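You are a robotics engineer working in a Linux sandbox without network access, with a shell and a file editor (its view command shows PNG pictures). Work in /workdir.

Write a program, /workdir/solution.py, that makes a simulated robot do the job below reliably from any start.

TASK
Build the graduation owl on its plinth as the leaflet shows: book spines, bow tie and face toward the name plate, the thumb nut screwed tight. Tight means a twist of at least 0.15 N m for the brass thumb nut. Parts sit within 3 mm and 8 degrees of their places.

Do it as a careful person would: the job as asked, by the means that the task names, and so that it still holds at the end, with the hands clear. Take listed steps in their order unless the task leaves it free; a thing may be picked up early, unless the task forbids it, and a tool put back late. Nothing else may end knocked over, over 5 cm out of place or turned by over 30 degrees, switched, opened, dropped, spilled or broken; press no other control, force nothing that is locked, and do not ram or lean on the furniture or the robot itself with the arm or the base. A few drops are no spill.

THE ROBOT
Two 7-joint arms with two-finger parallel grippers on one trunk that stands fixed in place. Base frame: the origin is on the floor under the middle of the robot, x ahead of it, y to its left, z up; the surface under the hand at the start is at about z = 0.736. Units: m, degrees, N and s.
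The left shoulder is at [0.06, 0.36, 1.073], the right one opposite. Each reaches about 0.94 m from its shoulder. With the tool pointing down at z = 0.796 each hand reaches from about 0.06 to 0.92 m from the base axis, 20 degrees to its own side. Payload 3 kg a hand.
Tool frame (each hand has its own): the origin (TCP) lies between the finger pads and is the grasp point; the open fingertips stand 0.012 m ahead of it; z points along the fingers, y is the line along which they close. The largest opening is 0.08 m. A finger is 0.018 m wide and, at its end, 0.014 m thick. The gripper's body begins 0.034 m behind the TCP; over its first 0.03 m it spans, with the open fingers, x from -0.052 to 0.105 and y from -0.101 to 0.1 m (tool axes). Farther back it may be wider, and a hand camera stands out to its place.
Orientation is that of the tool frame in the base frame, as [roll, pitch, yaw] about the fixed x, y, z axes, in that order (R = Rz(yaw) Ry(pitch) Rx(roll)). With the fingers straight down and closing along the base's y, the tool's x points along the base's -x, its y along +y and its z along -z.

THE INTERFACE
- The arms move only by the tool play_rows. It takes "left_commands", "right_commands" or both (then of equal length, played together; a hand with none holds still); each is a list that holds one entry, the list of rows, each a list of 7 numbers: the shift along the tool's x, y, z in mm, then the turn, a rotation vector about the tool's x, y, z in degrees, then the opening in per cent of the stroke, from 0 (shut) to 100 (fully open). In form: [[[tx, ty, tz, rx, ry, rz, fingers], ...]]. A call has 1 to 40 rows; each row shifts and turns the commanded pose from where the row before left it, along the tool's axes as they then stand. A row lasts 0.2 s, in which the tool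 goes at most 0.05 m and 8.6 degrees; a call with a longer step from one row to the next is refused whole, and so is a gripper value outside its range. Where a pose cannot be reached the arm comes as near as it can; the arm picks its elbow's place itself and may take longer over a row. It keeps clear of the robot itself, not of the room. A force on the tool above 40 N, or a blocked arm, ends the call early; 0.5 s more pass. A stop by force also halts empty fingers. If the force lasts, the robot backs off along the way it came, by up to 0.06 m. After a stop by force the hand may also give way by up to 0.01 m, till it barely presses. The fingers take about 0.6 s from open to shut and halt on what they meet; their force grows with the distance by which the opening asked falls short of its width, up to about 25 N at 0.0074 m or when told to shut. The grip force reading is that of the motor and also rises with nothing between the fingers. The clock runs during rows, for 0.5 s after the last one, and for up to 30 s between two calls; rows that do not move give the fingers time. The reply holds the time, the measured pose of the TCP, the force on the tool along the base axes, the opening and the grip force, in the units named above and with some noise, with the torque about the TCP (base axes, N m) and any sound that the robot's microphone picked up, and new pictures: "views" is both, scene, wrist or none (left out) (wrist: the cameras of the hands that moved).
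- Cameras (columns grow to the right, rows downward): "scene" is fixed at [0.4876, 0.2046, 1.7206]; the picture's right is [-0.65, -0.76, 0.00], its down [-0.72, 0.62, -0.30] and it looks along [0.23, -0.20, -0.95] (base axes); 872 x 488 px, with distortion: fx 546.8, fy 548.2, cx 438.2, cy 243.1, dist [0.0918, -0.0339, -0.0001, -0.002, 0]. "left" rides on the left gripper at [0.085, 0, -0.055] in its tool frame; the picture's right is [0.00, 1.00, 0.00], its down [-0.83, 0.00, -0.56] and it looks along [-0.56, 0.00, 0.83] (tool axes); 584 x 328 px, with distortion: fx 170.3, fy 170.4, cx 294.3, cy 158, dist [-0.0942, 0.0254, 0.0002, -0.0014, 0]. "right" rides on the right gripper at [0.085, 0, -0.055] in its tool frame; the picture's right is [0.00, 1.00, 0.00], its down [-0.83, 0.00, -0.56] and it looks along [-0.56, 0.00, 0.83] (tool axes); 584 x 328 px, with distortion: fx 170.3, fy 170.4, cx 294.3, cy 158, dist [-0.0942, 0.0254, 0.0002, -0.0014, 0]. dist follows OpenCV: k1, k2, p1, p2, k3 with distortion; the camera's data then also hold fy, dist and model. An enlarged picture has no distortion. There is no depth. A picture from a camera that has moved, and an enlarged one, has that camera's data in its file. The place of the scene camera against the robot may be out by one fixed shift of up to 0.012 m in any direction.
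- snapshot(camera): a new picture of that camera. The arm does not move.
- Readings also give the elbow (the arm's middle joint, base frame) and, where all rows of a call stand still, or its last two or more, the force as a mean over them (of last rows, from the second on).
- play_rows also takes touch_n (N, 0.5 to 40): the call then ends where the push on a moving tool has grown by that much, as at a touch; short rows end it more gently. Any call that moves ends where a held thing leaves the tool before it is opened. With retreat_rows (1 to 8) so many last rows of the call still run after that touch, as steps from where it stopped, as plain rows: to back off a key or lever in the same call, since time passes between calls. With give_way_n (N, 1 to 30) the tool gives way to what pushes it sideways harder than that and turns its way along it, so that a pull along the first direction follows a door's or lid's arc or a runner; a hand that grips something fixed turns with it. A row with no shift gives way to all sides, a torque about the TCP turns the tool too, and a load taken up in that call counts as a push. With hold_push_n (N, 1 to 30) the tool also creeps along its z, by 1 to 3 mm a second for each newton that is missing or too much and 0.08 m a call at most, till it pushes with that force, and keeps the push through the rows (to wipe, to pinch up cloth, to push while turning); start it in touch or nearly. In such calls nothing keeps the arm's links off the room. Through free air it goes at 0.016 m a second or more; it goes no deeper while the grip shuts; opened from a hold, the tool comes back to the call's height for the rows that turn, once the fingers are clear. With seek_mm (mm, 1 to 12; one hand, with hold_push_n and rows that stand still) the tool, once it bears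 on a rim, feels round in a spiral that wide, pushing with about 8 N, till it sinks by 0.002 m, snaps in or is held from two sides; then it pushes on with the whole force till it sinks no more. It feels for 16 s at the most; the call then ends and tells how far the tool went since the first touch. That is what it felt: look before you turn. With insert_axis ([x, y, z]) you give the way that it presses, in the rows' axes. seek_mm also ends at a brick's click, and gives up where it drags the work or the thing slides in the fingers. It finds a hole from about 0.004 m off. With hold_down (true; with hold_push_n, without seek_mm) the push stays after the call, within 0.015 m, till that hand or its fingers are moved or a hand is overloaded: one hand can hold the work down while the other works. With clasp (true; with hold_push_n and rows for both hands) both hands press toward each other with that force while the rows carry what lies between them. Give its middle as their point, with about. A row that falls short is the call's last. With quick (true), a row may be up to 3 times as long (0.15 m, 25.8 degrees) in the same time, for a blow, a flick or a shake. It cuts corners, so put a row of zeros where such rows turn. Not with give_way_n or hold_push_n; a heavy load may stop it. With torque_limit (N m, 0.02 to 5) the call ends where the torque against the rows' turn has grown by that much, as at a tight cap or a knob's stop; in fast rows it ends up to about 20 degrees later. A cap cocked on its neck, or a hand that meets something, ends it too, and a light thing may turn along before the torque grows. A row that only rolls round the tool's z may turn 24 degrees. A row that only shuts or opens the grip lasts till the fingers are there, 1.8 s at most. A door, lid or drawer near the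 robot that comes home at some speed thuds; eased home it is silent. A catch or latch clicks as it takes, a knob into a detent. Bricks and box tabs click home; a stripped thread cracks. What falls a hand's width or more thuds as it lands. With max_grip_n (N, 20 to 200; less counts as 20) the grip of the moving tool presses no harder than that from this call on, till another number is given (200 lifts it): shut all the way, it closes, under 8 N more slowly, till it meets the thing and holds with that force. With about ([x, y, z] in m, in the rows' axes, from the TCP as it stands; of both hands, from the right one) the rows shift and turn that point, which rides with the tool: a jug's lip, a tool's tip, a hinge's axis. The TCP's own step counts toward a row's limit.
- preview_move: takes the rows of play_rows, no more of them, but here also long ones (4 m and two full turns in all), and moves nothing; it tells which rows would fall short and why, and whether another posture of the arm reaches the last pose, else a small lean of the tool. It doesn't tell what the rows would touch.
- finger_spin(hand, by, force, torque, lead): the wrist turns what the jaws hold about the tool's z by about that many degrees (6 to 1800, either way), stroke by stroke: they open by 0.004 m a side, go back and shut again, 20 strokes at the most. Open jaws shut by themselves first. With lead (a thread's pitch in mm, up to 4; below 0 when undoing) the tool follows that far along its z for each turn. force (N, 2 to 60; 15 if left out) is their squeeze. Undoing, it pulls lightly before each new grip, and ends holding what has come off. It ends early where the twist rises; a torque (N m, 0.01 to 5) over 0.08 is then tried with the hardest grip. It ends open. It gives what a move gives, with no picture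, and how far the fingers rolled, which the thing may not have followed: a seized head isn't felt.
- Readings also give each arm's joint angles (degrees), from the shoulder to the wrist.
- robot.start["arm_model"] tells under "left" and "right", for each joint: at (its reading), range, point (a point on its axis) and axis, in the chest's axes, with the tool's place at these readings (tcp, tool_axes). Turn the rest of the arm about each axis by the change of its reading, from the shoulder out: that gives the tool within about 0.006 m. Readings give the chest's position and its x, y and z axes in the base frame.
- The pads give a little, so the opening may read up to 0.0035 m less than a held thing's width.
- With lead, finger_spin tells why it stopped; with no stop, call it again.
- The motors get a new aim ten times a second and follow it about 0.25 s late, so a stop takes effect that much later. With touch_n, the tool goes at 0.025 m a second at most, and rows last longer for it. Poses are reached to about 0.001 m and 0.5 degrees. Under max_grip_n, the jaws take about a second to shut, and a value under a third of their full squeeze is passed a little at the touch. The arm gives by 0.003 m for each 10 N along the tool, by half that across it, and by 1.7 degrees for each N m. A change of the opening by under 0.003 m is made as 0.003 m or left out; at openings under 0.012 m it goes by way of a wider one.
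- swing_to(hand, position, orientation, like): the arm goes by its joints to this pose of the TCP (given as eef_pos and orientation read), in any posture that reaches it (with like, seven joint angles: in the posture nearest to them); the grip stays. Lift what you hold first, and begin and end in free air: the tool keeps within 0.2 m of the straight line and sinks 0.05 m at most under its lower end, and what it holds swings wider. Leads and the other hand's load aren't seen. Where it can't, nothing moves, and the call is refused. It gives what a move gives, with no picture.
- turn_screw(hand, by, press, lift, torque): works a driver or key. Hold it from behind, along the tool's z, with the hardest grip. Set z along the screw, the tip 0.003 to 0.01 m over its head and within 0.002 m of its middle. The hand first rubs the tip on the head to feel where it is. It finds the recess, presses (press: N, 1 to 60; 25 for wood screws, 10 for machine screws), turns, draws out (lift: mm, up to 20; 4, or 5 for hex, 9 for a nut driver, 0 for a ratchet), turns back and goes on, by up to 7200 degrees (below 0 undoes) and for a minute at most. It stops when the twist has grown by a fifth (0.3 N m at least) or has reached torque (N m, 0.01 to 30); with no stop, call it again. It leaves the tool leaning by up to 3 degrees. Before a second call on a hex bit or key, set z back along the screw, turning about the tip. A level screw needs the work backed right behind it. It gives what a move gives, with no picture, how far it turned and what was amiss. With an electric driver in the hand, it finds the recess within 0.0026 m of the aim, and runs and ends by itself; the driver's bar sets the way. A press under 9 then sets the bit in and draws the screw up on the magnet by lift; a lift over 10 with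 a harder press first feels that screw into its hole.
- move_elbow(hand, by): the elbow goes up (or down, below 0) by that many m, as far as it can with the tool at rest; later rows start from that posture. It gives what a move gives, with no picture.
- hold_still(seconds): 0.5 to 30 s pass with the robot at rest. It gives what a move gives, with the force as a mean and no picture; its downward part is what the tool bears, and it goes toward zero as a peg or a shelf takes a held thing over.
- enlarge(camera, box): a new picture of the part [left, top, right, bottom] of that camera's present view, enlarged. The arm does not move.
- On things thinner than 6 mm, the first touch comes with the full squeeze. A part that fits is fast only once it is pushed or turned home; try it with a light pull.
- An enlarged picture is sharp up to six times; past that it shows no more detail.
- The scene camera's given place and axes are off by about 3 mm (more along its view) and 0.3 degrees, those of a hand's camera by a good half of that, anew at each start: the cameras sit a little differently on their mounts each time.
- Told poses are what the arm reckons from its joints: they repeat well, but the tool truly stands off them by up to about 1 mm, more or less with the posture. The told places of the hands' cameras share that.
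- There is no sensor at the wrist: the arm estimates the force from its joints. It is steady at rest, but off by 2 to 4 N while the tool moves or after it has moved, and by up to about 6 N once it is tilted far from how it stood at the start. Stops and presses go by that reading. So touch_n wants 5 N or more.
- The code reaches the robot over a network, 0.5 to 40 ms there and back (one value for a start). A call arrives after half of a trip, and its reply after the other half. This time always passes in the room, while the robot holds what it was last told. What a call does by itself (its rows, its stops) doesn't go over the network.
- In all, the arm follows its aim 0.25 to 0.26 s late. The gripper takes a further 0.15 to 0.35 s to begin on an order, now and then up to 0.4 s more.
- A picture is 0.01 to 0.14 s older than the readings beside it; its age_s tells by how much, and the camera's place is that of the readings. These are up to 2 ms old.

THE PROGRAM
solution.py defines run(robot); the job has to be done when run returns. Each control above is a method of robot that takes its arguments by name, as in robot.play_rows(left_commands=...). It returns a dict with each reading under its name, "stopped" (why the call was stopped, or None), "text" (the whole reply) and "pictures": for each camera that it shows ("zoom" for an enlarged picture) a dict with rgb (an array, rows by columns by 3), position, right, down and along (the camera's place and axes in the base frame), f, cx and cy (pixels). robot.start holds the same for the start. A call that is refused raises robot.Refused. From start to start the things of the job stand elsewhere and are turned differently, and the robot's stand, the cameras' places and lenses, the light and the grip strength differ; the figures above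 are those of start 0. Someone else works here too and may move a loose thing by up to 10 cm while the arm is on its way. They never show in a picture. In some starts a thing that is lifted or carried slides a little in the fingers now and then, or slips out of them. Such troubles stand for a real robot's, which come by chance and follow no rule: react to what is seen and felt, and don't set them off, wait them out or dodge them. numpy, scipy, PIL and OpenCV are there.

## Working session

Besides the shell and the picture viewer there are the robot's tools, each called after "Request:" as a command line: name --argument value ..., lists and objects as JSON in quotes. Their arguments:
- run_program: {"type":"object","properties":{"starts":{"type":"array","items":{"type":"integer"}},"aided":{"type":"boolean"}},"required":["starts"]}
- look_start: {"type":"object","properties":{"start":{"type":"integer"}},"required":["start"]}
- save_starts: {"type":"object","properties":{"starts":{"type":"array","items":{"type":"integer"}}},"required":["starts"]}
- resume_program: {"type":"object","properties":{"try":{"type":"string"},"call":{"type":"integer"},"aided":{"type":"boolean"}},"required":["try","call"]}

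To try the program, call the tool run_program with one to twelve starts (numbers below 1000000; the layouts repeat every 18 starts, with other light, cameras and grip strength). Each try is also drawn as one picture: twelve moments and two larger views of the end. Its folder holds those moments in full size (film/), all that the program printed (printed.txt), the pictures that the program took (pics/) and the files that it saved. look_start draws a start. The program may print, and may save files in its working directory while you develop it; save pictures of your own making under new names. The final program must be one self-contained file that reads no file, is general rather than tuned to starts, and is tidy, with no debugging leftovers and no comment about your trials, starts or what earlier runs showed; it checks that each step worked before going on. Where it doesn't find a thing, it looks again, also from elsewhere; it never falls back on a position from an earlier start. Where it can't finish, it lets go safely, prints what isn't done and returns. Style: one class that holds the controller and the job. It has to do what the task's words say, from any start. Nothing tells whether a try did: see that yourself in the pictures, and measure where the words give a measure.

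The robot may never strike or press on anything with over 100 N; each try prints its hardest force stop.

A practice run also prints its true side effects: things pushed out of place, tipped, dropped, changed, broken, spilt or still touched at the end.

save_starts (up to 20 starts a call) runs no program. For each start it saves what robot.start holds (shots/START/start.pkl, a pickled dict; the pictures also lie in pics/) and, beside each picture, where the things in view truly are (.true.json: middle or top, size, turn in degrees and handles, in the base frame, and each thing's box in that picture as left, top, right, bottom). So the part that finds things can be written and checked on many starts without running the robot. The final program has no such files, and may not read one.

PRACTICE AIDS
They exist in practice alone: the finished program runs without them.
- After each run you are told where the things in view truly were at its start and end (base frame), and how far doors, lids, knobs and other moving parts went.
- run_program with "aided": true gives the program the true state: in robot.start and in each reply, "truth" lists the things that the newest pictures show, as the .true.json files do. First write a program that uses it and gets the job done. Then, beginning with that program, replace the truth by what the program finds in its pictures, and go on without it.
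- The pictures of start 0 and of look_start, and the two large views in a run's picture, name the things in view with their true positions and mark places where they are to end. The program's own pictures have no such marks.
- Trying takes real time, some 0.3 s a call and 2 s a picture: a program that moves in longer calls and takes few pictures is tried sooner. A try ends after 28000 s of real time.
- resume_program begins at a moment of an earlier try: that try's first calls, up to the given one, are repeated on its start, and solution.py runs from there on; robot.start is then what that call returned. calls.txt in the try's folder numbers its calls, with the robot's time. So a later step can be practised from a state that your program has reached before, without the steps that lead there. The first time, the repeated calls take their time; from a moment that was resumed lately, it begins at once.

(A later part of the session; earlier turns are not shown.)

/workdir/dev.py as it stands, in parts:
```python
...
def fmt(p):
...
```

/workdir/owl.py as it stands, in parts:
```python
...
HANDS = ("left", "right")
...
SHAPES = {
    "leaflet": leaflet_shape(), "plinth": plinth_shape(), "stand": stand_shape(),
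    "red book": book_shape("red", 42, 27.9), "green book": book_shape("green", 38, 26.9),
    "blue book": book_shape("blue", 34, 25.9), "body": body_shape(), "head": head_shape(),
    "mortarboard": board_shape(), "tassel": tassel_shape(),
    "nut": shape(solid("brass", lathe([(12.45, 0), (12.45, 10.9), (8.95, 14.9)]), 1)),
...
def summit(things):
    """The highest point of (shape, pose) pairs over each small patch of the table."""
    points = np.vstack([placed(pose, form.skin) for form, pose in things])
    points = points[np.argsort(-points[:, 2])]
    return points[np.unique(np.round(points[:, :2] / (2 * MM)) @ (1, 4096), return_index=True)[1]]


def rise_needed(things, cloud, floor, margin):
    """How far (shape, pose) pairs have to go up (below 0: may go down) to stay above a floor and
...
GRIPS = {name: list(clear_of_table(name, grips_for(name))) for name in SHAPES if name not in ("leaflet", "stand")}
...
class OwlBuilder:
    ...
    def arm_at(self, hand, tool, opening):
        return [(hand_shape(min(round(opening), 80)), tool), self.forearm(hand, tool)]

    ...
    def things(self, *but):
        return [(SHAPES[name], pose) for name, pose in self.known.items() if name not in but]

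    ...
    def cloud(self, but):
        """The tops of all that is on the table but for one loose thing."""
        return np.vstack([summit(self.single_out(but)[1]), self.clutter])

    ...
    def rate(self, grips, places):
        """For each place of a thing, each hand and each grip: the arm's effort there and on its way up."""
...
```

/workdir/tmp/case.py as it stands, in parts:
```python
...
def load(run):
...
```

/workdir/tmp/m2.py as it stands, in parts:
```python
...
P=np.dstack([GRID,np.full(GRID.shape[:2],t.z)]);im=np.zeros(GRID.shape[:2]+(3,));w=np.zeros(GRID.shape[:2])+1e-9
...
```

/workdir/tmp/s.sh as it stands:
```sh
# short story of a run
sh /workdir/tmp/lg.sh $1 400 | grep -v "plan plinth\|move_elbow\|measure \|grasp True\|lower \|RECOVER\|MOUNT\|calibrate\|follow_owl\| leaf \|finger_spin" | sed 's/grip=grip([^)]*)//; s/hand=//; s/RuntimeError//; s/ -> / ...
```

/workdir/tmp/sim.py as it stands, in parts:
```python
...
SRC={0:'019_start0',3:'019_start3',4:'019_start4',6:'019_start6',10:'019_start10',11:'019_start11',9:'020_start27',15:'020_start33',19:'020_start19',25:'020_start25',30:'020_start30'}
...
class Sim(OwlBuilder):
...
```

```bash
cd /workdir; cat src/c_see.py src/d_find.py
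```

```text
def likeness(rgb, limits):
    """How well colours agree with a paint's limits, from 0 to 1."""
    middle, spread, pale, rich, dark, bright = np.moveaxis(limits, -1, 0)
    veil = np.float32(0.1) * (dark == 0)[..., None]  # in the pitch dark, colour is only grain
    hue, saturation, value = np.moveaxis(cv2.cvtColor(rgb + veil, cv2.COLOR_RGB2HSV), -1, 0)
    slack = np.minimum.reduce([1.2 - abs((hue - middle + 180) % 360 - 180) / spread,
                               (saturation - pale) / (0.01 + 0.25 * pale) + (pale == 0),
                               (rich - saturation) / (0.03 + 0.12 * rich) + (rich == 1),
                               (value - dark) / (0.03 + 0.2 * dark), (bright - value) / (0.2 * bright)])
    return np.clip(0.5 + slack, 0, 1)


def painted(view, paint, pixels):
    """The likeness of a paint at some pixels of a view."""
    if paint not in view.maps:
        like, light = likeness(view.rgb, view.palette[paint]), view.rgb[..., 1]
        if paint == PAINT["brass"]:  # a glint or a sheen counts neither for nor against
            like = np.maximum(like, 0.5 * (light > 1.25))
        if paint == PAINT["black"]:
            like = np.minimum(like, 1 - 0.5 * (light > 0.7))
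        view.maps[paint] = np.uint8(255 * like)
    return sample(view.maps[paint], pixels) / np.float32(255)


def unscreened(view, pixels):
    """1 for pixels at which a view shows the room, 0 where it shows nothing or the robot's own hand."""
    if "open" not in view.maps:
        mask = (view.rgb.max(-1) > 0).astype(np.uint8)
        for form, pose in view.screens:
            for piece in form.solids:
                outline = np.clip(project(view, placed(pose, piece.corners)), -1e4, 1e4)
                cv2.fillConvexPoly(mask, cv2.convexHull(outline.astype(np.int32)), 0)
        view.maps["open"] = cv2.erode(mask, np.ones((5, 5)))
    return np.float32(sample(view.maps["open"], pixels))


# ---------------------------------------------------------------- finding and measuring

def colour_score(form, pose, view, moves=np.zeros((1, 3)), others=(), cells=26):
    """Compares a shape's paints with a view, at each of some small moves. Gives the area that
    agrees less the area that does not, for each move, and the area in sight."""
    middle = placed(pose, form.middle[None])
    depth = (middle[0] - view.position) @ view.axes[2]
    if depth < 0.03:
        return np.zeros(len(moves)), 0.0
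    outline = np.clip(project(view, placed(pose, form.corners)), -0.2 * view.size, 1.2 * view.size)
    cell = max(np.sqrt(np.prod(np.ptp(outline, axis=0))) / cells, 0.7)
    low, high = outline.min(0) - 2.5 * cell, outline.max(0) + 3 * cell
    pixels = np.stack(np.meshgrid(*[np.arange(a, b, cell) for a, b in zip(low, high)]), -1)
    rays = rays_at(view, pixels.reshape(-1, 2))
    reach, paint, _ = cast([(form, pose)], view.position, rays)
    clear = cast(others, view.position, rays)[0] >= reach
    paint, clear = paint.reshape(pixels.shape[:2]), clear.reshape(pixels.shape[:2])
    around = ndimage.binary_dilation(paint >= 0, iterations=3) & ~ndimage.binary_dilation(paint >= 0)
    slides = (project(view, middle + moves) - project(view, middle))[:, None]
    main, score, area = form.solids[0].paint, np.zeros(len(moves)), 0.0
    for colour in np.unique(paint):
        chosen = clear & (around if colour < 0 else paint == colour)
        if colour == PAINT["any"] or not chosen.any():
            continue
        spots = pixels[chosen] + slides
        seen = unscreened(view, spots)
        if colour < 0:
            score -= (seen * np.maximum(2 * painted(view, main, spots) - 1, 0)).sum(1) * (paint >= 0).sum() / around.sum()
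            continue
        seen *= 0.3 if colour == PAINT["white"] else 1  # the table passes for white as well
        area += seen.sum(1).mean()
        if colour == PAINT["hole"]:
            score += 2 * (seen * (1 - 2 * painted(view, main, spots))).sum(1)
        else:
            score += (seen * (2 * painted(view, colour, spots) - 1)).sum(1)
    size = (cell / view.f) ** 2 * depth ** 3 / norm(middle[0] - view.position)
    return score * size, area * size


def agreement(form, pose, views, others=(), cells=26):
    """colour_score summed over views."""
    pairs = [colour_score(form, pose, view, others=others, cells=cells) for view in views]
    return sum(score[0] for score, _ in pairs), sum(area for _, area in pairs) + 1e-9


def sweep(form, poses, views, span, others=()):
    """Slides each pose over the table to where the colours agree best; best first."""
    steps = np.linspace(-span, span, 11)
    moves = np.array([(x, y, 0) for x in steps for y in steps])
    found, areas = [], []
    for pose in poses:
        pairs = [colour_score(form, pose, view, moves, others, 18) for view in views]
        score = sum(s for s, _ in pairs)
        areas.append(sum(a for _, a in pairs))
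        found.append((score.max(), shift(*moves[score.argmax()]) @ pose))
    return sorted(((s / (np.mean(areas) + 1e-9), p) for s, p in found), key=lambda pair: -pair[0])


def visible_edges(form, pose, view, others, most=350):
    """Points on those edges of a shape that a view should show, their normals in the picture
    and the paints on their two sides."""
    points = placed(pose, form.rim[:, 0])
    along, first, second = (form.rim[:, k] @ pose[:3, :3].T for k in (1, 2, 3))
    rays = unit(points - view.position)
    a, b = dot(first, rays), dot(second, rays)
    shown = (a * b < 0) | ((dot(first, second) < 0.8) & (np.maximum(a, b) < -0.05))
    keep = np.flatnonzero(shown & within(view, project(view, points), 4))
    keep = keep[::len(keep) // most + 1]
    points, along = points[keep], along[keep]
    pixels = project(view, points)
    across = unit(project(view, points + along * MM) - pixels)[:, ::-1] * (1, -1)
    depth = (points - view.position) @ view.axes[2]
    aside = across * (view.f * MM / depth)[:, None]
    rays = rays_at(view, np.vstack([pixels - 0.25 * aside, pixels + 0.25 * aside, pixels]))
    reach, paint, normal = (np.split(v, 3) for v in cast([(form, pose)], view.position, rays))
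    rays = rays_at(view, np.vstack([pixels - 1.2 * aside, pixels + 1.2 * aside]))
    front, behind = (np.split(v, 2) for v in cast([*others, *view.screens], view.position, rays)[:2])
    step = abs(np.minimum(reach[0], 9) - np.minimum(reach[1], 9)) > 2.5 * MM
    keep = ((reach[2] > depth - 0.4 * MM) & (np.minimum(*front) > depth - 4 * MM)
            & ((paint[0] != paint[1]) | (dot(normal[0], normal[1]) < 0.9) | step))
    wooden = (np.array(paint[:2]) < 0) & (np.array(behind) == PAINT["wood"])  # much like a wing in colour
    return points[keep], across[keep], *np.where(wooden, behind, paint[:2])[:, keep]


def edge_marks(form, pose, view, others, reach):
    """Looks across each visible edge for steps in the picture. Gives, a row for each point:
    how the point moves with the pose, where the steps lie (both in pixels), how well each
    step suits the edge, the pixels to a metre and the error to expect in pixels."""
    points, across, before, after = visible_edges(form, pose, view, others)
    if len(points) < 6:
        return None
    local = (points - view.position) @ view.axes.T
    scale, pixels = view.f / local[:, 2], project(view, points)
    half = int(min(reach * np.median(scale), 60)) + 7
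    line = pixels[:, None] + np.arange(-half, half + 1)[:, None] * across[:, None]
    sideways = across[:, None, ::-1] * (1, -1)
    rgb = sum(sample(view.rgb, line + k * sideways) for k in (-1.5, 0, 1.5)) / 3
    smooth = ndimage.gaussian_filter1d(rgb, 1.0, axis=1)
    slope = ndimage.gaussian_filter1d(rgb, 1.0, axis=1, order=1)
    steep, contrast = norm(slope, axis=-1), norm(slope / (smooth + 0.15), axis=-1)
    known = [((p >= 0) & (p < PAINT["hole"]))[:, None] for p in (before, after)]
    first, second = (likeness(rgb, view.palette[paint, None]) for paint in (before, after))
    suits = ((0.25 + 0.75 * np.where(known[0], first, 1 - second)[:, :-6])
             * (0.25 + 0.75 * np.where(known[1], second, 1 - first)[:, 6:]))
    darkening = slope[:, 3:-3].sum(-1) < 0
    for paint, like, darker in ((before, first[:, :-6], ~darkening), (after, second[:, 6:], darkening)):
        suits = np.maximum(suits, (paint == PAINT["black"])[:, None] * like * darker)
    left, mid, right = steep[:, 2:-4], steep[:, 3:-3], steep[:, 4:-2]
    crisp = contrast[:, 3:-3] ** 2 / (contrast[:, 3:-3] ** 2 + 0.05 ** 2)
    worth = suits * crisp * (mid > left) * (mid >= right) * within(view, line[:, 3:-3], 3)
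    where = np.arange(3 - half, half - 2) + np.clip((right - left) / (4 * mid - 2 * left - 2 * right + 1e-9), -1, 1)
    best = np.argsort(-worth, axis=1)[:, :4]
    push = scale[:, None] * np.c_[across, -dot(across, local[:, :2]) / local[:, 2]] @ view.axes
    lever = cross(points - placed(pose, form.middle[None]), push)
    noise = np.sqrt(0.8 ** 2 + (0.002 * view.f) ** 2 + (0.2 * MM * scale) ** 2)
    return np.c_[push, lever], np.take_along_axis(where, best, 1), np.take_along_axis(worth, best, 1), scale, noise


def fit(form, pose, views, slack, others=(), reach=4 * MM, frame=np.eye(4)):
    """Moves a shape till its edges lie on those of the views. slack is how far it is expected to
    be off: along (mm) and about (degrees) the frame's axes. Gives the pose and the share of
    the edges that were found."""
    start, share, axes = pose, 0.0, np.kron(np.eye(2), frame[:3, :3])
    stiffness = axes / np.r_[np.multiply(slack[:3], MM), np.radians(slack[3:])] ** 2 @ axes.T
    for reach in (reach, max(reach / 2.5, 1.2 * MM), 0.8 * MM):
        marks = [m for m in (edge_marks(form, pose, view, others, reach) for view in views) if m]
        if not marks:
            return pose, 0.0
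        rates, where, worth, scale, noise = (np.concatenate(column) for column in zip(*marks))
        middle = placed(pose, form.middle[None])[0]
        off = np.r_[middle - placed(start, form.middle[None])[0], np.radians(rotvec(pose @ inv(start)))]
        step = np.zeros(6)
        for width in np.geomspace(0.6 * reach, 0.1 * MM, 10):
            blur = np.hypot(noise, width * scale)
            odds = worth * np.exp(-0.5 * ((where - (rates @ step)[:, None]) / blur[:, None]) ** 2)
            total = odds.sum(1) + 1e-9
            weight = total / (total + 0.3) / (blur * noise) * min(1, 40 * len(marks) / len(scale))
            step = np.linalg.solve(rates.T * weight @ rates + stiffness,
                                   rates.T @ (weight * dot(odds, where) / total) - stiffness @ off)
        pose = shift(*(middle + step[:3])) @ turn(np.degrees(step[3:])) @ shift(*-middle) @ pose
        share = odds.max(1).mean()
    return pose, share


def settle(name, pose, table):
    """The resting pose that a measured pose is close to, else that pose itself."""
    form = SHAPES[name]
    up = max((pose[:3, :3] @ rest[2, :3] for rest in RESTS[name]), key=lambda axis: axis[2])
    middle = placed(pose, form.middle[None])[0]
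    flat = shift(*middle) @ turn(cross(up, Z), np.degrees(1)) @ shift(*-middle) @ pose
    over = placed(flat, form.corners)[:, 2].min() - table
    return shift(z=-over) @ flat if up[2] > 0.997 and abs(over) < 3 * MM else pose


def grade(form, pose, views, others, slack, reach=4 * MM, frame=np.eye(4)):
    """Fits a pose and rates it by its edges and its colours: about 1 to 1.7 for the real thing."""
    pose, share = fit(form, pose, views, slack, others, reach, frame)
    score, area = agreement(form, pose, views, others)
    return 1.5 * share + 0.6 * score / area, pose


def locate(name, guesses, views, others, span, form=None):
    """The best fit of a thing among rough guesses that may be off by span, and its grade."""
    form, tried, starts = form or SHAPES[name], [], []
    slack = (8, 8, 3, 12, 12, 20) if "wing" in name else (8, 8, 2, 1, 1, 20)
    ranked = sweep(form, guesses, views, span, others)
    for score, pose in ranked:
        if len(tried) < 6 and score > max(ranked[0][0] - 0.3, -0.3) and not any(near(pose, p, 1, 20) for p in starts):
            starts.append(pose)
            tried.append(grade(form, pose, views, others, slack, max(5 * MM, form.radius / 16)))
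    quality, pose = max(tried, key=lambda pair: pair[0], default=(-1, guesses[0]))
    if quality > 0.5 and name in LOOK_ALIKE:
        return grade(form, facing(name, form, pose, views, others)[0], views, others, slack)
    return quality, pose


def facing(name, form, pose, views, others):
    """Of the turns in which a thing looks much alike, the one that the views favour, and the
    area in square millimetres by which they do."""
    poses = [pose @ turn(Z, angle) for angle in range(0, 360, LOOK_ALIKE[name])]
    scores = [agreement(form, p, views, others, 70)[0] for p in poses]
    return poses[int(np.argmax(scores))], np.diff(sorted(scores))[-1] / MM ** 2


def ground_map(views, paint, height, stride=1):
    """For each view and each cell of the table, the likeness of a paint at that height, and
    whether the view shows the cell."""
    points = np.dstack([GRID[::stride, ::stride], np.full(GRID[::stride, ::stride].shape[:2], height)])
    pixels = [project(view, points) for view in views]
    return (np.array([painted(view, paint, p) for view, p in zip(views, pixels)]),
            np.array([unscreened(view, p) for view, p in zip(views, pixels)]))


def consensus(views, paint, height, stride=1):
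    like, seen = ground_map(views, paint, height, stride)
    return ((like * seen).sum(0) / np.maximum(seen.sum(0), min(2, len(views)))) ** 3


def table_height(views):
    """The height at which the views agree on the books, made exact by their edges."""
    books = [name for name in SHAPES if "book" in name]
    heights = np.arange(0.66, 0.84, 0.004)
    overlap = [sum(consensus(views, SHAPES[name].solids[0].paint, z, 2).sum() for name in books) for z in heights]
    rough, found = map_table(views, heights[np.argmax(overlap)] - 14 * MM), []
    for name in books:
        quality, pose = search(name, SHAPES[name], views, rough, {}, RESTS[name][:1])
        if quality > 0.5:
            quality, pose = grade(SHAPES[name], pose, views, (), (8, 8, 15, 0.2, 0.2, 5), 6 * MM)
            found += [pose[2, 3]] * bool(quality > FOUND)
    return float(np.median(found)) if found else None


def map_table(views, height):
    """The table's height and maps of it: what some view shows in its grey, what is bare table,
    what is bulky or lies off the table, and what is covered but has table before and beside it."""
    like, seen = ground_map(views, PAINT["table"], height)
    clear = (like * seen).max(0)
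    bulky = cv2.morphologyEx(np.uint8(clear < 0.5), cv2.MORPH_OPEN, np.ones((44, 44)))
    bulky = ndimage.binary_fill_holes(cv2.morphologyEx(bulky, cv2.MORPH_CLOSE, np.ones((44, 44))))
    patches = ndimage.label(widen(np.uint8(clear < 0.5), 12 * MM) == 0)[0]
    bare = widen(np.uint8(patches == 1 + np.bincount(patches.ravel(), minlength=2)[1:].argmax()), 12 * MM)
    covered = np.maximum.accumulate(bare, 0) & np.maximum.accumulate(bare[:, ::-1], 1)[:, ::-1] & ~bare
    return Record(z=height, clear=clear, bare=bare > 0, bulky=widen(np.uint8(bulky), 8 * MM) > 0,
                  covered=covered > 0)


def search(name, form, views, table, known, rests):
    """Looks for a thing all over the table, away from the known things."""
    seed = form.solids[0]
    centre = seed.corners.mean(0)
    radius = norm((seed.corners - centre)[:, :2], axis=1).max() / CELL
    like = consensus(views, seed.paint, table.z + np.median([placed(r, centre[None])[0, 2] for r in rests]))
    like[table.bulky] = 0
    if form is not SHAPES[name]:  # the plinth, hidden under its parts
        like = 1 - table.clear
    others = [(SHAPES[other], pose) for other, pose in known.items()]
    like[widen(relief(others, below=table.z + 20 * MM), 10 * MM) > 0] = 0
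    y, x = np.ogrid[-40:41, -40:41]
    ring = (abs(np.hypot(x, y) - radius - 4) < 2).astype(np.float32)
    merit = (ndimage.gaussian_filter(like, 0.4 * radius) - cv2.filter2D(like, -1, ring / ring.sum())) \
        * cv2.filter2D(table.clear, -1, ring / ring.sum()) ** 2
    peaks = np.argwhere((merit == ndimage.maximum_filter(merit, 15)) & (merit > 0.02))
    best = (-1, None)
    for i, j in sorted(peaks, key=lambda peak: -merit[tuple(peak)])[:4]:
        closest = best_views(views, np.r_[GRID[i, j], table.z + 15 * MM])
        quality, pose = locate(name, turned_about(name, GRID[i, j], table.z, rests), closest, others, 11 * MM, form)
        middle = placed(pose, form.middle[None])
        if quality > best[0] and all(norm(placed(p, f.middle[None]) - middle) > 15 * MM for f, p in others):
            best = quality, pose
        if best[0] > SURE:
            break
    return best


def best_views(views, point, count=3):
    """The nearest views that show a point."""
    showing = [view for view in views if unscreened(view, project(view, point + box(1, 1, 1) * 15 * MM)).mean() > 0.7]
    return sorted(showing, key=lambda view: norm(view.position - point))[:count] or views[:1]


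def turned_about(name, place, table, rests):
    """Poses of a thing in all its turns, with its main piece over a place on the table."""
    centre = SHAPES[name].solids[0].corners.mean(0)
    poses = [turn(Z, yaw) @ rest for rest in rests
             for yaw in range(0, SYMMETRY.get(name, 360) if abs(rest[2, 2]) > 0.99 else 360, 15)]
    return [shift(*(place - placed(pose, centre[None])[0, :2]), table) @ pose for pose in poses]


def find_leaflet(views, table):
    """The leaflet at the back of the table, by the bright line along its foot, and the share of that line that shows."""
    pixels = [project(view, np.dstack([GRID, np.full(GRID.shape[:2], table.z + 4 * MM)])) for view in views]
    seen = np.array([unscreened(view, p) for view, p in zip(views, pixels)])
    light = (seen * [sample(view.rgb, p).min(-1) for view, p in zip(views, pixels)]).sum(0) / (seen.sum(0) + 1e-3)
    step = np.clip((np.roll(light, -2, 0) - np.roll(light, 2, 0)) / 0.12, 0, 1)
    step *= np.roll(table.bare, 5, 0) & (GRID[..., 0] > GRID[..., 0].mean())
    found = []
    for yaw in range(-110, -69):
        along, across, _ = np.moveaxis(np.dstack(np.mgrid[-40:41, -100:101, :1][..., 0]) @ turn(Z, yaw)[:3, :3], -1, 0)
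        foot = np.clip(1 - abs(across), 0, 1) * np.where(abs(along) * CELL < 0.21, 1, -1) * CELL / 0.42
        match = cv2.filter2D(step, -1, foot, borderType=cv2.BORDER_CONSTANT)
        place = GRID[np.unravel_index(match.argmax(), match.shape)]
        found.append((match.max(), shift(*place, table.z) @ turn(Z, yaw)))
    return max(found, key=lambda pair: pair[0])


def widen(heights, margin):
    size = 2 * int(round(margin / CELL)) + 1
    return cv2.dilate(heights, cv2.getStructuringElement(cv2.MORPH_ELLIPSE, (size, size)))


def relief(things, below=np.inf):
    """The height of (shape, pose) pairs over each cell of the table's grid; 0 where there is none."""
    heights = np.zeros(GRID.shape[:2], np.float32)
    pieces = [placed(pose, piece.corners) for form, pose in things for piece in form.solids]
    for corners in sorted(pieces, key=lambda c: c[:, 2].max()):
        if corners[:, 2].min() < below:
            cells = np.round((corners[:, 1::-1] - GRID[0, 0, ::-1]) / CELL * 16).astype(np.int32)
            cv2.fillConvexPoly(heights, cv2.convexHull(cells), float(corners[:, 2].max()), shift=4)
    return heights
```

```bash
cd /workdir; cat dev.py; cat tmp/devsol.py; cat tmp/ed.py; cat tmp/case.py
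```

```text
"""Development wrapper: logs, compares with truth, saves overlays."""
import sys,os,time,pickle,traceback
sys.path[:0]=['/workdir','/workdir/tmp']
import owl
from owl import *
from data import NAMES,draw,dif
np.set_printoptions(precision=1,suppress=True,linewidth=200)
class Spy:
    def __init__(s,robot,log): s.r=robot;s.start=robot.start;s.Refused=robot.Refused;s.truth={};s.log=log;s.n=0;s.t=0;s.note(robot.start)
    def note(s,r):
        T={}
        for t in r.get('truth') or []:
            if t['name'] in NAMES: T.setdefault(NAMES[t['name']],[]).append(t)
        s.truth.update(T); s.t=r.get('t',s.t)
        if 'left_joint angles' in r: vars(s).setdefault('joints',[]).append((s.n,r['left_joint angles'],r['right_joint angles']))
    def __getattr__(s,name):
        def f(**k):
            r=getattr(s.r,name)(**k);s.n+=1;s.note(r)
            extra=[l[:230] for l in r['text'].split('\n') if l and not l.startswith(('left_','right_','chest','t:','stops so far','hardest press')) and 'joints allow' not in l]
            if name not in('snapshot','enlarge') and (extra or r['stopped']): s.log('!!',name,extra or r['stopped'],r.get(k.get('hand','')+'_joint angles',''))
            return r
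        return f
def fmt(p):
    if not isinstance(p,np.ndarray) or p.shape!=(4,4):
        if isinstance(p,Record) and hasattr(p,'width'):
            g=p.pose;return f"grip(z{g[:3,2]} x{g[:3,0]} at{g[:3,3]*1000})"
        if isinstance(p,Record) and hasattr(p,'cost'): return ' '.join(f'{k}={fmt(v)}' for k,v in vars(p).items())
        if isinstance(p,(float,np.floating)): return f'{p:.2f}'
        if isinstance(p,(list,Record)): return '..'
        return str(p)
    return f"({p[0,3]*1e3:.1f},{p[1,3]*1e3:.1f},{p[2,3]*1e3:.1f} y{np.degrees(np.arctan2(p[1,0],p[0,0])):.1f} t{np.degrees(np.arccos(np.clip(p[2,2],-1,1))):.1f})"
class Dev(OwlBuilder):
    depth=0
    def __init__(s,robot):
        s.f=open('log.txt','w');s.t0=time.time();s.k=0;s.cases=[];s.store={};os.makedirs('ov',exist_ok=True)
        super().__init__(Spy(robot,s.log))
        cfg=eval(open('/workdir/tmp/cfg.txt').read());s.rng=np.random.default_rng();s.drops=[n for n in SEATS if s.rng.random()<cfg.get(n,cfg['p'])]
    def log(s,*a): print(f'{s.robot.n:4d} {s.robot.t:4.0f}'+' '*s.depth,*a,file=s.f,flush=True)
    def err(s,name):
        T=s.robot.truth.get(name.replace('second ',''))
        if not T or name not in s.known or name=='leaflet': return ''
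        p=s.known[name];m=placed(p,SHAPES[name].middle[None])[0];t=min(T,key=lambda t:norm(t['centre']-m));sym=SYMMETRY.get(name,360)
        e=(m-t['centre'])*1000
        return f"err[{e[0]:.1f} {e[1]:.1f} {e[2]:.1f} y{(np.degrees(np.arctan2(p[1,0],p[0,0]))-t['yaw']+sym/2)%sym-sym/2:.0f} T{t['tilt']}]"
    def case(s,kind,name,views,guess):
        if not views or name not in s.known: return ''
        s.k+=1
        for v in views:
            if not hasattr(v,'key'): v.key=len(s.store);s.store[v.key]=(0,dict(vars(v),rgb=cv2.imencode('.jpg',np.uint8(np.clip(v.rgb*160,0,255)))[1],maps={},screens=[([q.corners for q in f.solids],p) for f,p in v.screens]))
        s.cases.append(dict(k=s.k,kind=kind,name=name,views=[v.key for v in views],guess=guess,known=dict(s.known),built=dict(s.built),truth=dict(s.robot.truth),held=s.held and dict(vars(s.held)),tools={h:s.tool(h) for h in HANDS},z=s.table.z))
        ims=[draw(v,[(SHAPES[name],s.known[name])],s.things(name)) for v in views[-4:]]
        from mont import mont
        mont(ims,f'ov/{s.k:03d}.jpg',min(2,len(ims)))
        q=grade(SHAPES[name],s.known[name],views,s.things(name),[.05]*6,.001)[0]
        for v in views: v.maps={}
        return f'#{s.k} q{q:.2f}'
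    def measure(s,name,views,*a,**k):
        g=s.known[name]
        try: return super().measure(name,views,*a,**k)
        finally: s.log('measure',name,s.case('measure',name,views,g),fmt(s.known[name]),'moved',dif(s.known[name],g),s.err(name))
    def close_up(s,hand,name,*a):
        v=super().close_up(hand,name,*a);s.recent=getattr(s,'recent',[])[-3:]+[v];return v
    def check_grasp(s,*a,**k):
        h=s.held;b=h.pose;g=h.prior;r='FAIL'
        try: r=super().check_grasp(*a,**k);return r
        finally: s.log('grasp',r,s.case('grasp',h.name,s.recent[-1:],g),'moved',dif(h.pose,b),fmt(s.known[h.name]),s.err(h.name),f'op{s.opening(h.hand):.1f}')
    def examine(s,name,*a):
        g=s.known[name];s.recent=[];q=super().examine(name,*a);s.log('examine',name,s.case('examine',name,s.recent,g),fmt(s.known.get(name)),s.err(name));return q
    def identify(s,views):
        t=time.time();r=super().identify(views);s.log('identify',f'{time.time()-t:.0f}s z{s.table.z:.4f} wall{s.wall:.2f}','doubt',r,'missing',[n for n in SHAPES if n not in s.known],s.case('survey','plinth',views,None))
        s.log('  ',' '.join(n[:4]+s.err(n)[3:] for n in s.known));return r
    def rel(s):
        T=s.robot.truth
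        if 'plinth' not in T: return ''
        return ' '.join(f"{n[:3]}{(T[n][0]['yaw']-T['plinth'][0]['yaw']+m/2)%m-m/2:.0f}" for n,m in(('collar',360),('head',360),('mortarboard',90),('tassel',360),('nut',360)))+f" h{(T['nut'][0]['centre'][2]-T['plinth'][0]['centre'][2])*1e3:.0f} "+s.err('plinth')
    def calibrate(s,hand):
        super().calibrate(hand);s.log('calibrate',hand,s.arms[hand].offset*1000)
    def follow(s,hand,path,*a,**k):
        h=s.held
        if h and len(path)>3 and h.name in s.drops and s.rng.random()<.6:
            s.drops.remove(h.name);n=s.rng.integers(2,len(path)+1);super().follow(hand,path[:n],*a,**k);s.log('INJECT DROP',h.name,fmt(s.known[h.name]))
            s.arms[hand].jaws=min(80,h.width+6);s.play(hand,[[*s.rng.normal(0,4,2),0,0,s.rng.normal(0,2),0]]*4);s.arms[hand].aim=s.tool(hand);s.arms[hand].jaws=0;s.play(hand,[STILL]*4);path=[]
        r=super().follow(hand,path,*a,**k)
        if not r: s.log('follow FAILED',hand,fmt(s.tool(hand)),'aim',fmt(path[-1]) if len(path) else '',s.reading[hand+'_joint angles'],s.reading[hand+'_ft_force'])
        return r
    def outlook(s,*a):
        s.quiet=1;c=super().outlook(*a);s.quiet=0;s.outl=getattr(s,'outl',[])+[round(c)];return c
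    def bring_in_reach(s,*a):
        s.outl=[];t=time.time()
        try: return super().bring_in_reach(*a)
        finally: s.log('BRING_IN_REACH done',s.outl)
    def save(s):
        pickle.dump(dict(joints=s.robot.joints,cases=s.cases,views={k:v[1] for k,v in s.store.items()}),open('cases.pkl','wb'))
        s.log('END real',round(time.time()-s.t0),'built',len(s.built))
def traced(name,before=False):
    def f(s,*a,**k):
        t=time.time()
        if before: s.log(name.upper(),*map(fmt,a))
        s.depth+=1
        try: r=getattr(OwlBuilder,name)(s,*a,**k)
        except Exception as e:
            if not hasattr(e,'seen'): e.seen=1;s.log('RAISED',repr(e),[f'{x.name}:{x.lineno}' for x in traceback.extract_tb(e.__traceback__) if 'owl.py' in x.filename])
            raise
        finally: s.depth-=1
        if not before and not s.quiet: s.log(name,*map(fmt,a[name=='lower':][:1]),'->',fmt(r),f'{time.time()-t:.0f}s',*([s.rel(),fmt(s.tool(a[0]))] if name=='follow_owl' else []))
        return r
    if hasattr(OwlBuilder,name): setattr(Dev,name,f)
for n in('plan','lower','follow_owl','nip_up'): traced(n)
owl.OwlBuilder.quiet=0
for n in('add','survey','put_down','mount','recover','tighten','set_aside','unwind','inspect','clear_way','shift_to','fish_out'): traced(n,True)
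KEEP=('owl','handled','sites','tight','arms','chest','known','built','held','table','wall','clutter','seats')
def persist(s,step,*names):
    pickle.dump({k:getattr(s,k) for k in KEEP},open(f'state{s.robot.n}.pkl','wb'));return OwlBuilder.persist(s,step,*names)
Dev.persist=persist
def run(robot,job='build',state=None):
    if state: robot.start.setdefault('arm_model',{})
    d=Dev(robot)
    if state: vars(d).update(pickle.load(open(state,'rb')))
    try: getattr(d,job)() if isinstance(job,str) else job(d)
    finally: d.save()
import sys; sys.path.insert(0,'/workdir')
from dev import run
import os
os.chdir('/workdir/src')
def sub(f,a,b):
    s=open(f).read(); assert a in s,(f,a); open(f,'w').write(s.replace(a,b))
def between(f,a,b,new):
    s=open(f).read(); i=s.index(a); j=s.index(b,i+1) if b else len(s); open(f,'w').write(s[:i]+new+s[j:])
def build(): os.system('sh /workdir/build.sh')
from data import *
import glob
def load(run):
    d=glob.glob(f'/workdir/runs/{run}*')[0]
    D=pickle.load(open(d+'/cases.pkl','rb'));D['by']={c['k']:c for c in D['cases']}
    import json
    D['raw']={}
    for f in sorted(glob.glob(d+'/pics/*zoom.json')):
        j=json.load(open(f));D['raw'].setdefault(round(j['f']),[]).append(dict(j,file=f[:-4]+'png'))
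    D['whole']=[dict(json.load(open(f)),file=f[:-4]+'png') for h in HANDS for f in sorted(glob.glob(d+f'/pics/*{h}.json'))]
    return D
def pic(j): return dict(j,rgb=cv2.imread(j['file'])[...,::-1].copy())
def num(j): return int(j['file'].split('/')[-1].split('_')[0])
def pano(D,v):
    Zs={num(j):j for L in D['raw'].values() for j in L};sharp=v['f']==360
    L=[j for j in D['whole'] if norm(v['position']-j['position'])<.006 and norm(v['axes'][2]-j['along'])<.0002 and (not sharp or all(num(j)-k in Zs for k in range(1,7)))]
    if L: j=L[0];return panorama(pic(j),[pic(Zs[num(j)-k]) for k in range(1,7) if sharp])
def raw(D,v):
    L=[j for k in(-1,0,1) for j in D['raw'].get(round(v['f'])+k,[]) if norm(v['centre']-(j['cx'],j['cy']))<.3 and norm(v['position']-j['position'])<.006 and norm(v['axes'][2]-j['along'])<.0003]
    return min(L,key=lambda j:norm(v['axes'][2]-j['along'])+norm(v['axes'][0]-j['right'])) if L else None
def views(D,c):
    out=[]
    for i in c['views']:
        v=dict(D['views'][i]);v['rgb']=cv2.imdecode(v['rgb'],1).astype(np.float32)/160;v['maps']={}
        v['screens']=[(shape(*[solid('any',q*1000,0) for q in f]),p) for f,p in v['screens']]
        j=raw(D,v)
        if j: v['rgb']=make_view(dict(j,rgb=unclipped(cv2.imread(j['file'])[...,::-1])),tint=v['tint']).rgb;v['file']=j['file']
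        if v['size'][0] in(1404,663) and (p:=pano(D,v)): v['rgb']=make_view(p,tint=v['tint']).rgb
        v['palette']=GLARE if v['palette'][0,1]>10 else PALETTE
        out.append(Record(**v))
    return out
def others(c,*but): return [(SHAPES[n],p) for n,p in c['known'].items() if n!=c['name'] and n not in but]
def builder(c,left=.33):
    st=pickle.load(open('/workdir/shots/0/start.pkl','rb'))
    b=OwlBuilder(Record(start=st,Refused=KeyError));b.reading=dict(st);b.known=dict(c['known']);b.built=dict(c['built']);b.held=c['held'] and Record(**c['held'])
    for h in HANDS:
        a=b.arms[h];a.picture=st['pictures'][h];cam=np.eye(4);cam[:3]=np.transpose([a.picture[k] for k in ("right","down","along","position")]);a.mount=inv(b.tool(h))@cam
        b.reading[h+'_eef_pos']=c['tools'][h][:3,3];b.reading[h+'_orientation']=Rotation.from_matrix(c['tools'][h][:3,:3]).as_euler('xyz',degrees=True);a.aim=b.tool(h)
    if b.held: b.reading[b.held.hand+'_opening']=b.held.width/1000;b.arms[b.held.hand].jaws=0
    b.table=Record(z=c['z'],left=left,bare=(GRID[...,0]>.52)&(GRID[...,0]<.95)&(abs(GRID[...,1])<.33))
    b.sites=[p[:2,3] for n,p in b.known.items() if n!='leaflet'];b.wall=max(.55,max(p[1] for p in b.sites)+.25);b.handled=set(b.built)
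    b.owl=owl_shape(b.built)
    return b
def states(run): return sorted(glob.glob(f'/workdir/runs/{run}/state*.pkl'),key=lambda f:int(f.split('state')[-1][:-4]))
def restored(run,k,cls=OwlBuilder):
    st=pickle.load(open('/workdir/shots/0/start.pkl','rb'));b=cls(Record(start=st,Refused=KeyError));b.reading=dict(st)
    vars(b).update(pickle.load(open(states(run)[k],'rb')))
    if not b.sites: b.sites=[p[:2,3] for n,p in b.known.items() if n!='leaflet']
    return b
def survey_views(run,b,nums,op=80):
    """survey views from the pictures with these numbers"""
    import json
    V=[]
    for n in nums:
        f=[x for h in HANDS for x in glob.glob(f'/workdir/runs/{run}/pics/{n:03d}_{h}.json')][0];h='left' if 'left' in f else 'right'
        P=lambda f:pic(dict(json.load(open(f)),file=f[:-4]+'png'))
        w=P(f);p=panorama(w,[P(f'/workdir/runs/{run}/pics/{n-k:03d}_zoom.json') for k in range(1,7)])
        cam=np.eye(4);cam[:3]=np.transpose([w[k] for k in ("right","down","along","position")]);a=b.arms[h];tool=cam@inv(a.mount)
        V.append(make_view(p,tool[:3,:3]@a.offset,[(fingers_shape(op),tool)],a.tint))
    return V
```

```bash
cd /workdir; cat tmp/sim.py; cat tmp/t.sh; cat tmp/m2.py; ls; nproc
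```

```text
"""kinematic rehearsal of the job: python sim.py mode [layouts]"""
from case import *
from dev import fmt
from multiprocessing import Pool
import owl
SRC={0:'019_start0',3:'019_start3',4:'019_start4',6:'019_start6',10:'019_start10',11:'019_start11',9:'020_start27',15:'020_start33',19:'020_start19',25:'020_start25',30:'020_start30'}
SRC.update({k:f'026_start{k}' for k in(1,2,5,7,8,12)});SRC.update({k:f'030_start{k}' for k in(13,14,16,17)})
class Sim(OwlBuilder):
    drop=None;verbose=0
    def survey(s,*w):
        s.known.update(s.lost);s.lost={}
        if 'plinth' in s.known: s.note('plinth',s.known['plinth'])
    def recover(s): pass
    def withdraw(s): pass
    def scatter(s,name,rests,r0,r1):
        p=s.known[name];cloud=s.cloud(name)
        for _ in range(200):
            a=s.rng.uniform(0,6.3);spot=p[:2,3]+s.rng.uniform(r0,r1)*np.array([np.cos(a),np.sin(a)])
            P=turned_about(name,spot,s.table.z,[rests[s.rng.integers(len(rests))]]);q=P[s.rng.integers(len(P))]
            c=tuple(np.int32((spot-GRID[0,0])/CELL))
            if .55<spot[0]<.9 and s.table.bare[c] and spot[1]<np.max(s.sites,0)[1]+.02 and rise_needed([(SHAPES[name],q)],cloud,0,.006)<=0: s.note(name,q);return
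    def pick(s,name,hand,grip):
        s.tried[hand,id(grip)]+=1
        if s.mode=='move' and name not in s.hit and name not in('plinth','tassel') and s.rng.random()<.5:
            s.hit.add(name);s.scatter(name,RESTS[name][:1],.05,.1);s.o.append(f'{name}:moved');raise RuntimeError('x')
        s.table.bare |= widen(relief([(SHAPES[name], s.known[name])], s.table.z + 5 * MM), 5 * MM) > 0
        if s.mode=='drop' and name not in s.hit and name!='plinth' and s.rng.random()<.5:
            s.hit.add(name);s.scatter(name,RESTS[name][1:],.0,.1);s.o.append(f'{name}:drop{s.known[name][2,:3].round(1)}');raise RuntimeError('x')
        p=inv(grip.pose)@shift(*s.rng.normal(0,.0004,3))@turn(s.rng.normal(0,.7,3))
        s.held=Record(name=name,hand=hand,width=grip.width,prior=p,pose=p,quality=SURE);s.note(name,at(z=20)@s.known[name])
        s.o.append(f'{name[:3]}{s.last.cost:.0f}')
    def plan(s,name,*a):
        t=time.time();s.last=super().plan(name,*a)
        if s.verbose: print('plan',name,fmt(s.known[name]),fmt(s.last),f'{time.time()-t:.1f}s')
        return s.last
    def put_down(s,goal):
        n=s.held.name;s.held=None;s.note(n,goal);s.o[-1]+='h' if goal[2,3]-s.table.z>.01 and goal[2,2]>.99 else '_' if goal[2,2]>.99 else '~'
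        if n=='plinth': s.o[-1]+=fmt(goal)
    def travel(s,*a): pass
    def lower(s,goal,*a): s.goal=goal
    def release(s):
        n=s.held.name;s.held=None;p=s.goal;f=SHAPES[n];up=p[:3,:3]@toppled(f,p[None,2,:3])[0];m=placed(p,f.middle[None])[0]
        p=shift(*m)@turn(unit(cross(up,Z)),np.degrees(np.arccos(min(1,up[2]))))@shift(*-m)@p
        s.lost[n]=settle(n,shift(z=s.table.z-placed(p,f.corners)[:,2].min())@p,s.table.z);s.o[-1]+=f'ASIDE{p[2,:3].round(1)}'
    def mount(s,goal):
        n=s.held.name;s.held=None;s.known[n]=goal;s.tight=True;assert s.accept(n)
    def persist(s,step,*names):
        s.tried.clear()
        for k in range(8):
            try: s.survey();return step(*names)
            except RuntimeError as e:
                if 'no grip' in str(e) or 'well' in str(e): break
        n=names[0];s.o.append(f'DEAD:{n}{fmt(s.known.get(n))}');s.held=None
        pickle.dump({k:v for k,v in vars(s).items() if k not in('robot','troubles')},open(f'/workdir/tmp/dead/{s.tag}_{n}.pkl','wb'))
        s.known[n]=s.places(n)[0];s.tight=True;s.accept(n)
def make(k,mode='plain',seed=0):
    st=pickle.load(open('/workdir/shots/0/start.pkl','rb'));b=Sim(Record(start=st,Refused=ZeroDivisionError));b.reading=dict(st)
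    if isinstance(k,str): vars(b).update(pickle.load(open(f'/workdir/tmp/dead/{k}.pkl','rb')));return b
    r=SRC[k];vars(b).update(pickle.load(open(f'/workdir/tmp/lay/{r}.pkl' if r<'021' else states(r)[1],'rb')))
    dz=b.known['red book'][2,3]-b.table.z;b.table.z+=dz
    for n,p in b.known.items():
        lo=placed(p,SHAPES[n].corners)[:,2].min()-b.table.z
        if abs(lo)<.006: b.known[n]=shift(z=-lo)@p
    b.mode,b.o,b.lost,b.hit,b.rng,b.tag=mode,[],{},set(),np.random.default_rng(seed*100+k),f'{mode}{seed}_{k}';return b
def one(a):
    cv2.setNumThreads(1);b=make(*a);t=time.time();owl.print=lambda *a:0;b.build()
    return f'{a[0]} {time.time()-t:.0f}s '+' '.join(b.o)
if __name__=='__main__':
    for l in Pool(2).imap(one,[(k,sys.argv[1],int(sys.argv[2])) for k in (list(map(int,sys.argv[3:])) or sorted(SRC))]): print(l,flush=True)
# terse story: run from to width
sh /workdir/tmp/s.sh $1 400 | grep -v "SURVEY\| ADD \|nip_up\|UNWIND\|force on the tool changed" | sed "s/\['[a-z_]*:[0-9].*\('[a-z_]*:[0-9]*', '[a-z_]*:[0-9]*'\)\]/\1/; s/ z0.7[0-9]* wall[0-9.]*//; s/doubt \[\] //; s/missing \[\] //; s/last=True/L/; s/last=False/-/; s/ [0-9]*s$//; s/^ *\([0-9]*\) [0-9]* /\1 /; s/\(FAILED[^[]*\)\[[^]]*\]/\1/" | awk -v a=${2:-0} -v b=${3:-99999} '$1>=a && $1<=b' | cut -c1-${4:-150}
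from case import *
import dev
from dev import fmt
run=sys.argv[1]
st=pickle.load(open('/workdir/shots/0/start.pkl','rb'));b=OwlBuilder(Record(start=st,Refused=KeyError));b.reading=dict(st)
for h in HANDS:
    a=b.arms[h];a.picture=st['pictures'][h];cam=np.eye(4);cam[:3]=np.transpose([a.picture[k] for k in ("right","down","along","position")]);a.mount=inv(b.tool(h))@cam
nums=sorted(int(f.split('/')[-1].split('_')[0]) for h in HANDS for f in glob.glob(f'/workdir/runs/{run}/pics/*_{h}.json'))
nums=[n for n in nums if all(glob.glob(f'/workdir/runs/{run}/pics/{n-k:03d}_zoom.json') for k in range(1,7))][:5]
V=survey_views(run,b,nums);b.table=t=map_table(V,table_height(V));d=b.identify(V);b.note_room(d);print(d,{n:fmt(p) for n,p in b.known.items()})
pickle.dump({k:getattr(b,k) for k in dev.KEEP},open(f'lay/{run}.pkl','wb'))
P=np.dstack([GRID,np.full(GRID.shape[:2],t.z)]);im=np.zeros(GRID.shape[:2]+(3,));w=np.zeros(GRID.shape[:2])+1e-9
for v in V:
    s=unscreened(v,project(v,P))/norm(P-v.position,axis=-1)**6;im+=sample(v.rgb,project(v,P))*s[...,None];w+=s
im=np.uint8(np.clip(im/w[...,None]*160,0,255))[...,::-1].copy()
for m,col in((t.bulky,(0,0,255)),(t.bare,(0,255,0)),(relief(b.things())>0,(0,255,255))): cv2.drawContours(im,cv2.findContours(np.uint8(m),cv2.RETR_LIST,1)[0],-1,col)
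for p in b.clutter[::2]: im[tuple(((p[:2]-GRID[0,0])/CELL).round().astype(int))]=(255,0,0) if p[2]<t.z+.04 else (255,0,255)
cv2.imwrite('m.jpg',cv2.resize(im[::-1,::-1],None,fx=2.2,fy=2.2))
__pycache__
build.sh
dev.py
lib.py
owl.py
pics
runs
shots
solution.py
src
start0
tmp
2
```

```bash
cd /workdir; cp -r src tmp/src_036; cp owl.py solution.py; cat tmp/why.py; cd tmp; export OMP_NUM_THREADS=1; cat > w2.py <<'E'
from sim import *
import sim
sim.SRC[100]='033_start1000'
st=pickle.load(open('/workdir/shots/0/start.pkl','rb'));b=Sim(Record(start=st,Refused=ZeroDivisionError));b.reading=dict(st)
vars(b).update(pickle.load(open('/workdir/tmp/lay/033_start1000.pkl','rb')))
print({n:fmt(p) for n,p in b.known.items()},b.table.z)
name='collar';P=b.known[name];G=GRIPS[name];R=b.rate(G,[P])[0];cloud=b.cloud(name)
opts=[(h,g) for h in HANDS for g in G]
for (h,g),r in zip(opts,R):
    if np.isfinite(r):
        t=P@g.pose
        out=[]
        for nm,c in (('clut',b.clutter),('leaf',summit([(SHAPES['leaflet'],b.known['leaflet'])])),('rest',summit(b.things('leaflet',name)))):
            out.append(f"{nm} {rise_needed(b.arm_at(h,t,g.width+8),c,0,.0015)*1e3:.0f}")
        print(h,'z',t[:3,2].round(2),'y',t[:3,1].round(2),f'{r:.1f}',out)
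E
python w2.py; python m2.py 033_start1000 >/dev/null
```

```text
from sim import *
for tag in sys.argv[1:]:
    b=make(tag);n=tag.split('_',2)[2];G=GRIPS[n];P=b.known[n];c=b.rate(G,P)[0];cloud=b.cloud(n)
    print(tag,fmt(P),P[2,:3].round(2),'low',round((placed(P,SHAPES[n].corners)[:,2].min()-b.table.z)*1e3,1),'plinth',fmt(b.known['plinth']),'finite',np.isfinite(c).sum(),'spots',np.round(b.free_spots(n,5),2).tolist())
    ok=0
    for i,k in enumerate(np.argsort(c)[:150]):
        if np.isfinite(c[k]):
            h=HANDS[k//len(G)];g=G[k%len(G)];tool=P@g.pose
            hit={m:round(rise_needed(b.arm_at(h,tool,g.width+8),summit([(SHAPES[m],p)]),0,.0015)*1000) for m,p in b.known.items() if m!=n}
            hit['clutter']=round(rise_needed(b.arm_at(h,tool,g.width+8),b.clutter,0,.0015)*1000)
            H=b.hindrance(n,P,h,g,cloud,False);S=slips_over(SHAPES[n],P,g);good=S and np.isfinite(H);ok+=good
            if i<3 or good and ok<4: print(' ',h,fmt(g),'%.1f'%c[k],{m:v for m,v in hit.items() if v>0},round(H,1),S)
    e=b.rate(G,b.places(n)).min(0);print('  ok',ok,'goal',np.sort(e)[:5])
{'leaflet': '(887.5,127.5,733.0 y-85.0 t0.0)', 'plinth': '(585.9,219.0,733.0 y123.7 t0.0)', 'stand': '(649.0,-26.3,733.0 y-85.0 t0.0)', 'red book': '(710.5,177.4,733.0 y-90.0 t0.0)', 'green book': '(608.7,372.9,733.0 y163.2 t0.0)', 'blue book': '(797.9,74.3,733.0 y-115.3 t0.0)', 'body': '(755.5,355.8,733.0 y97.9 t0.0)', 'head': '(797.7,179.2,733.0 y85.3 t0.0)', 'mortarboard': '(725.9,-129.0,733.0 y63.9 t0.0)', 'tassel': '(684.7,-4.7,780.8 y-84.7 t0.5)', 'nut': '(598.9,-107.6,733.0 y1.7 t0.0)', 'collar': '(891.9,-156.9,733.0 y-71.9 t0.0)', 'wing': '(847.0,-26.3,732.8 y38.9 t0.0)', 'second wing': '(753.1,267.2,728.0 y31.7 t2.2)'} 0.7329812130449072
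right z [ 0.5 -0.1 -0.8] y [0.2 1.  0. ] 2.2 ['clut 15', 'leaf -51', 'rest -32']
right z [ 0.5  0.  -0.8] y [-0.1  1.   0. ] 1.4 ['clut 15', 'leaf -734', 'rest -76']
right z [ 0.5  0.2 -0.8] y [-0.3  0.9  0. ] 1.3 ['clut 23', 'leaf -734', 'rest -81']
right z [ 0.5  0.3 -0.8] y [-0.5  0.8  0. ] 1.7 ['clut 38', 'leaf -734', 'rest -92']
right z [ 0.4  0.4 -0.8] y [-0.7  0.7  0. ] 4.0 ['clut 41', 'leaf -734', 'rest -108']
right z [ 0.6 -0.1 -0.8] y [-0.2 -1.  -0. ] 1.5 ['clut 16', 'leaf -54', 'rest -26']
right z [ 0.7 -0.1 -0.7] y [-0.2 -1.  -0. ] 1.0 ['clut 22', 'leaf -734', 'rest -10']
right z [ 0.8 -0.1 -0.6] y [-0.2 -1.  -0. ] 2.0 ['clut 26', 'leaf -734', 'rest 2']
right z [ 0.6  0.  -0.8] y [ 0.1 -1.  -0. ] 1.0 ['clut 17', 'leaf -734', 'rest -67']
right z [ 0.7  0.1 -0.7] y [ 0.1 -1.  -0. ] 1.2 ['clut 21', 'leaf -734', 'rest -46']
right z [ 0.8  0.1 -0.6] y [ 0.1 -1.  -0. ] 2.6 ['clut 26', 'leaf -734', 'rest -19']
right z [ 0.6  0.2 -0.8] y [ 0.3 -0.9 -0. ] 1.4 ['clut 17', 'leaf -734', 'rest -72']
right z [ 0.7  0.2 -0.7] y [ 0.3 -0.9 -0. ] 1.8 ['clut 21', 'leaf -734', 'rest -49']
right z [ 0.7  0.2 -0.6] y [ 0.3 -0.9 -0. ] 3.3 ['clut 26', 'leaf -734', 'rest -28']
```

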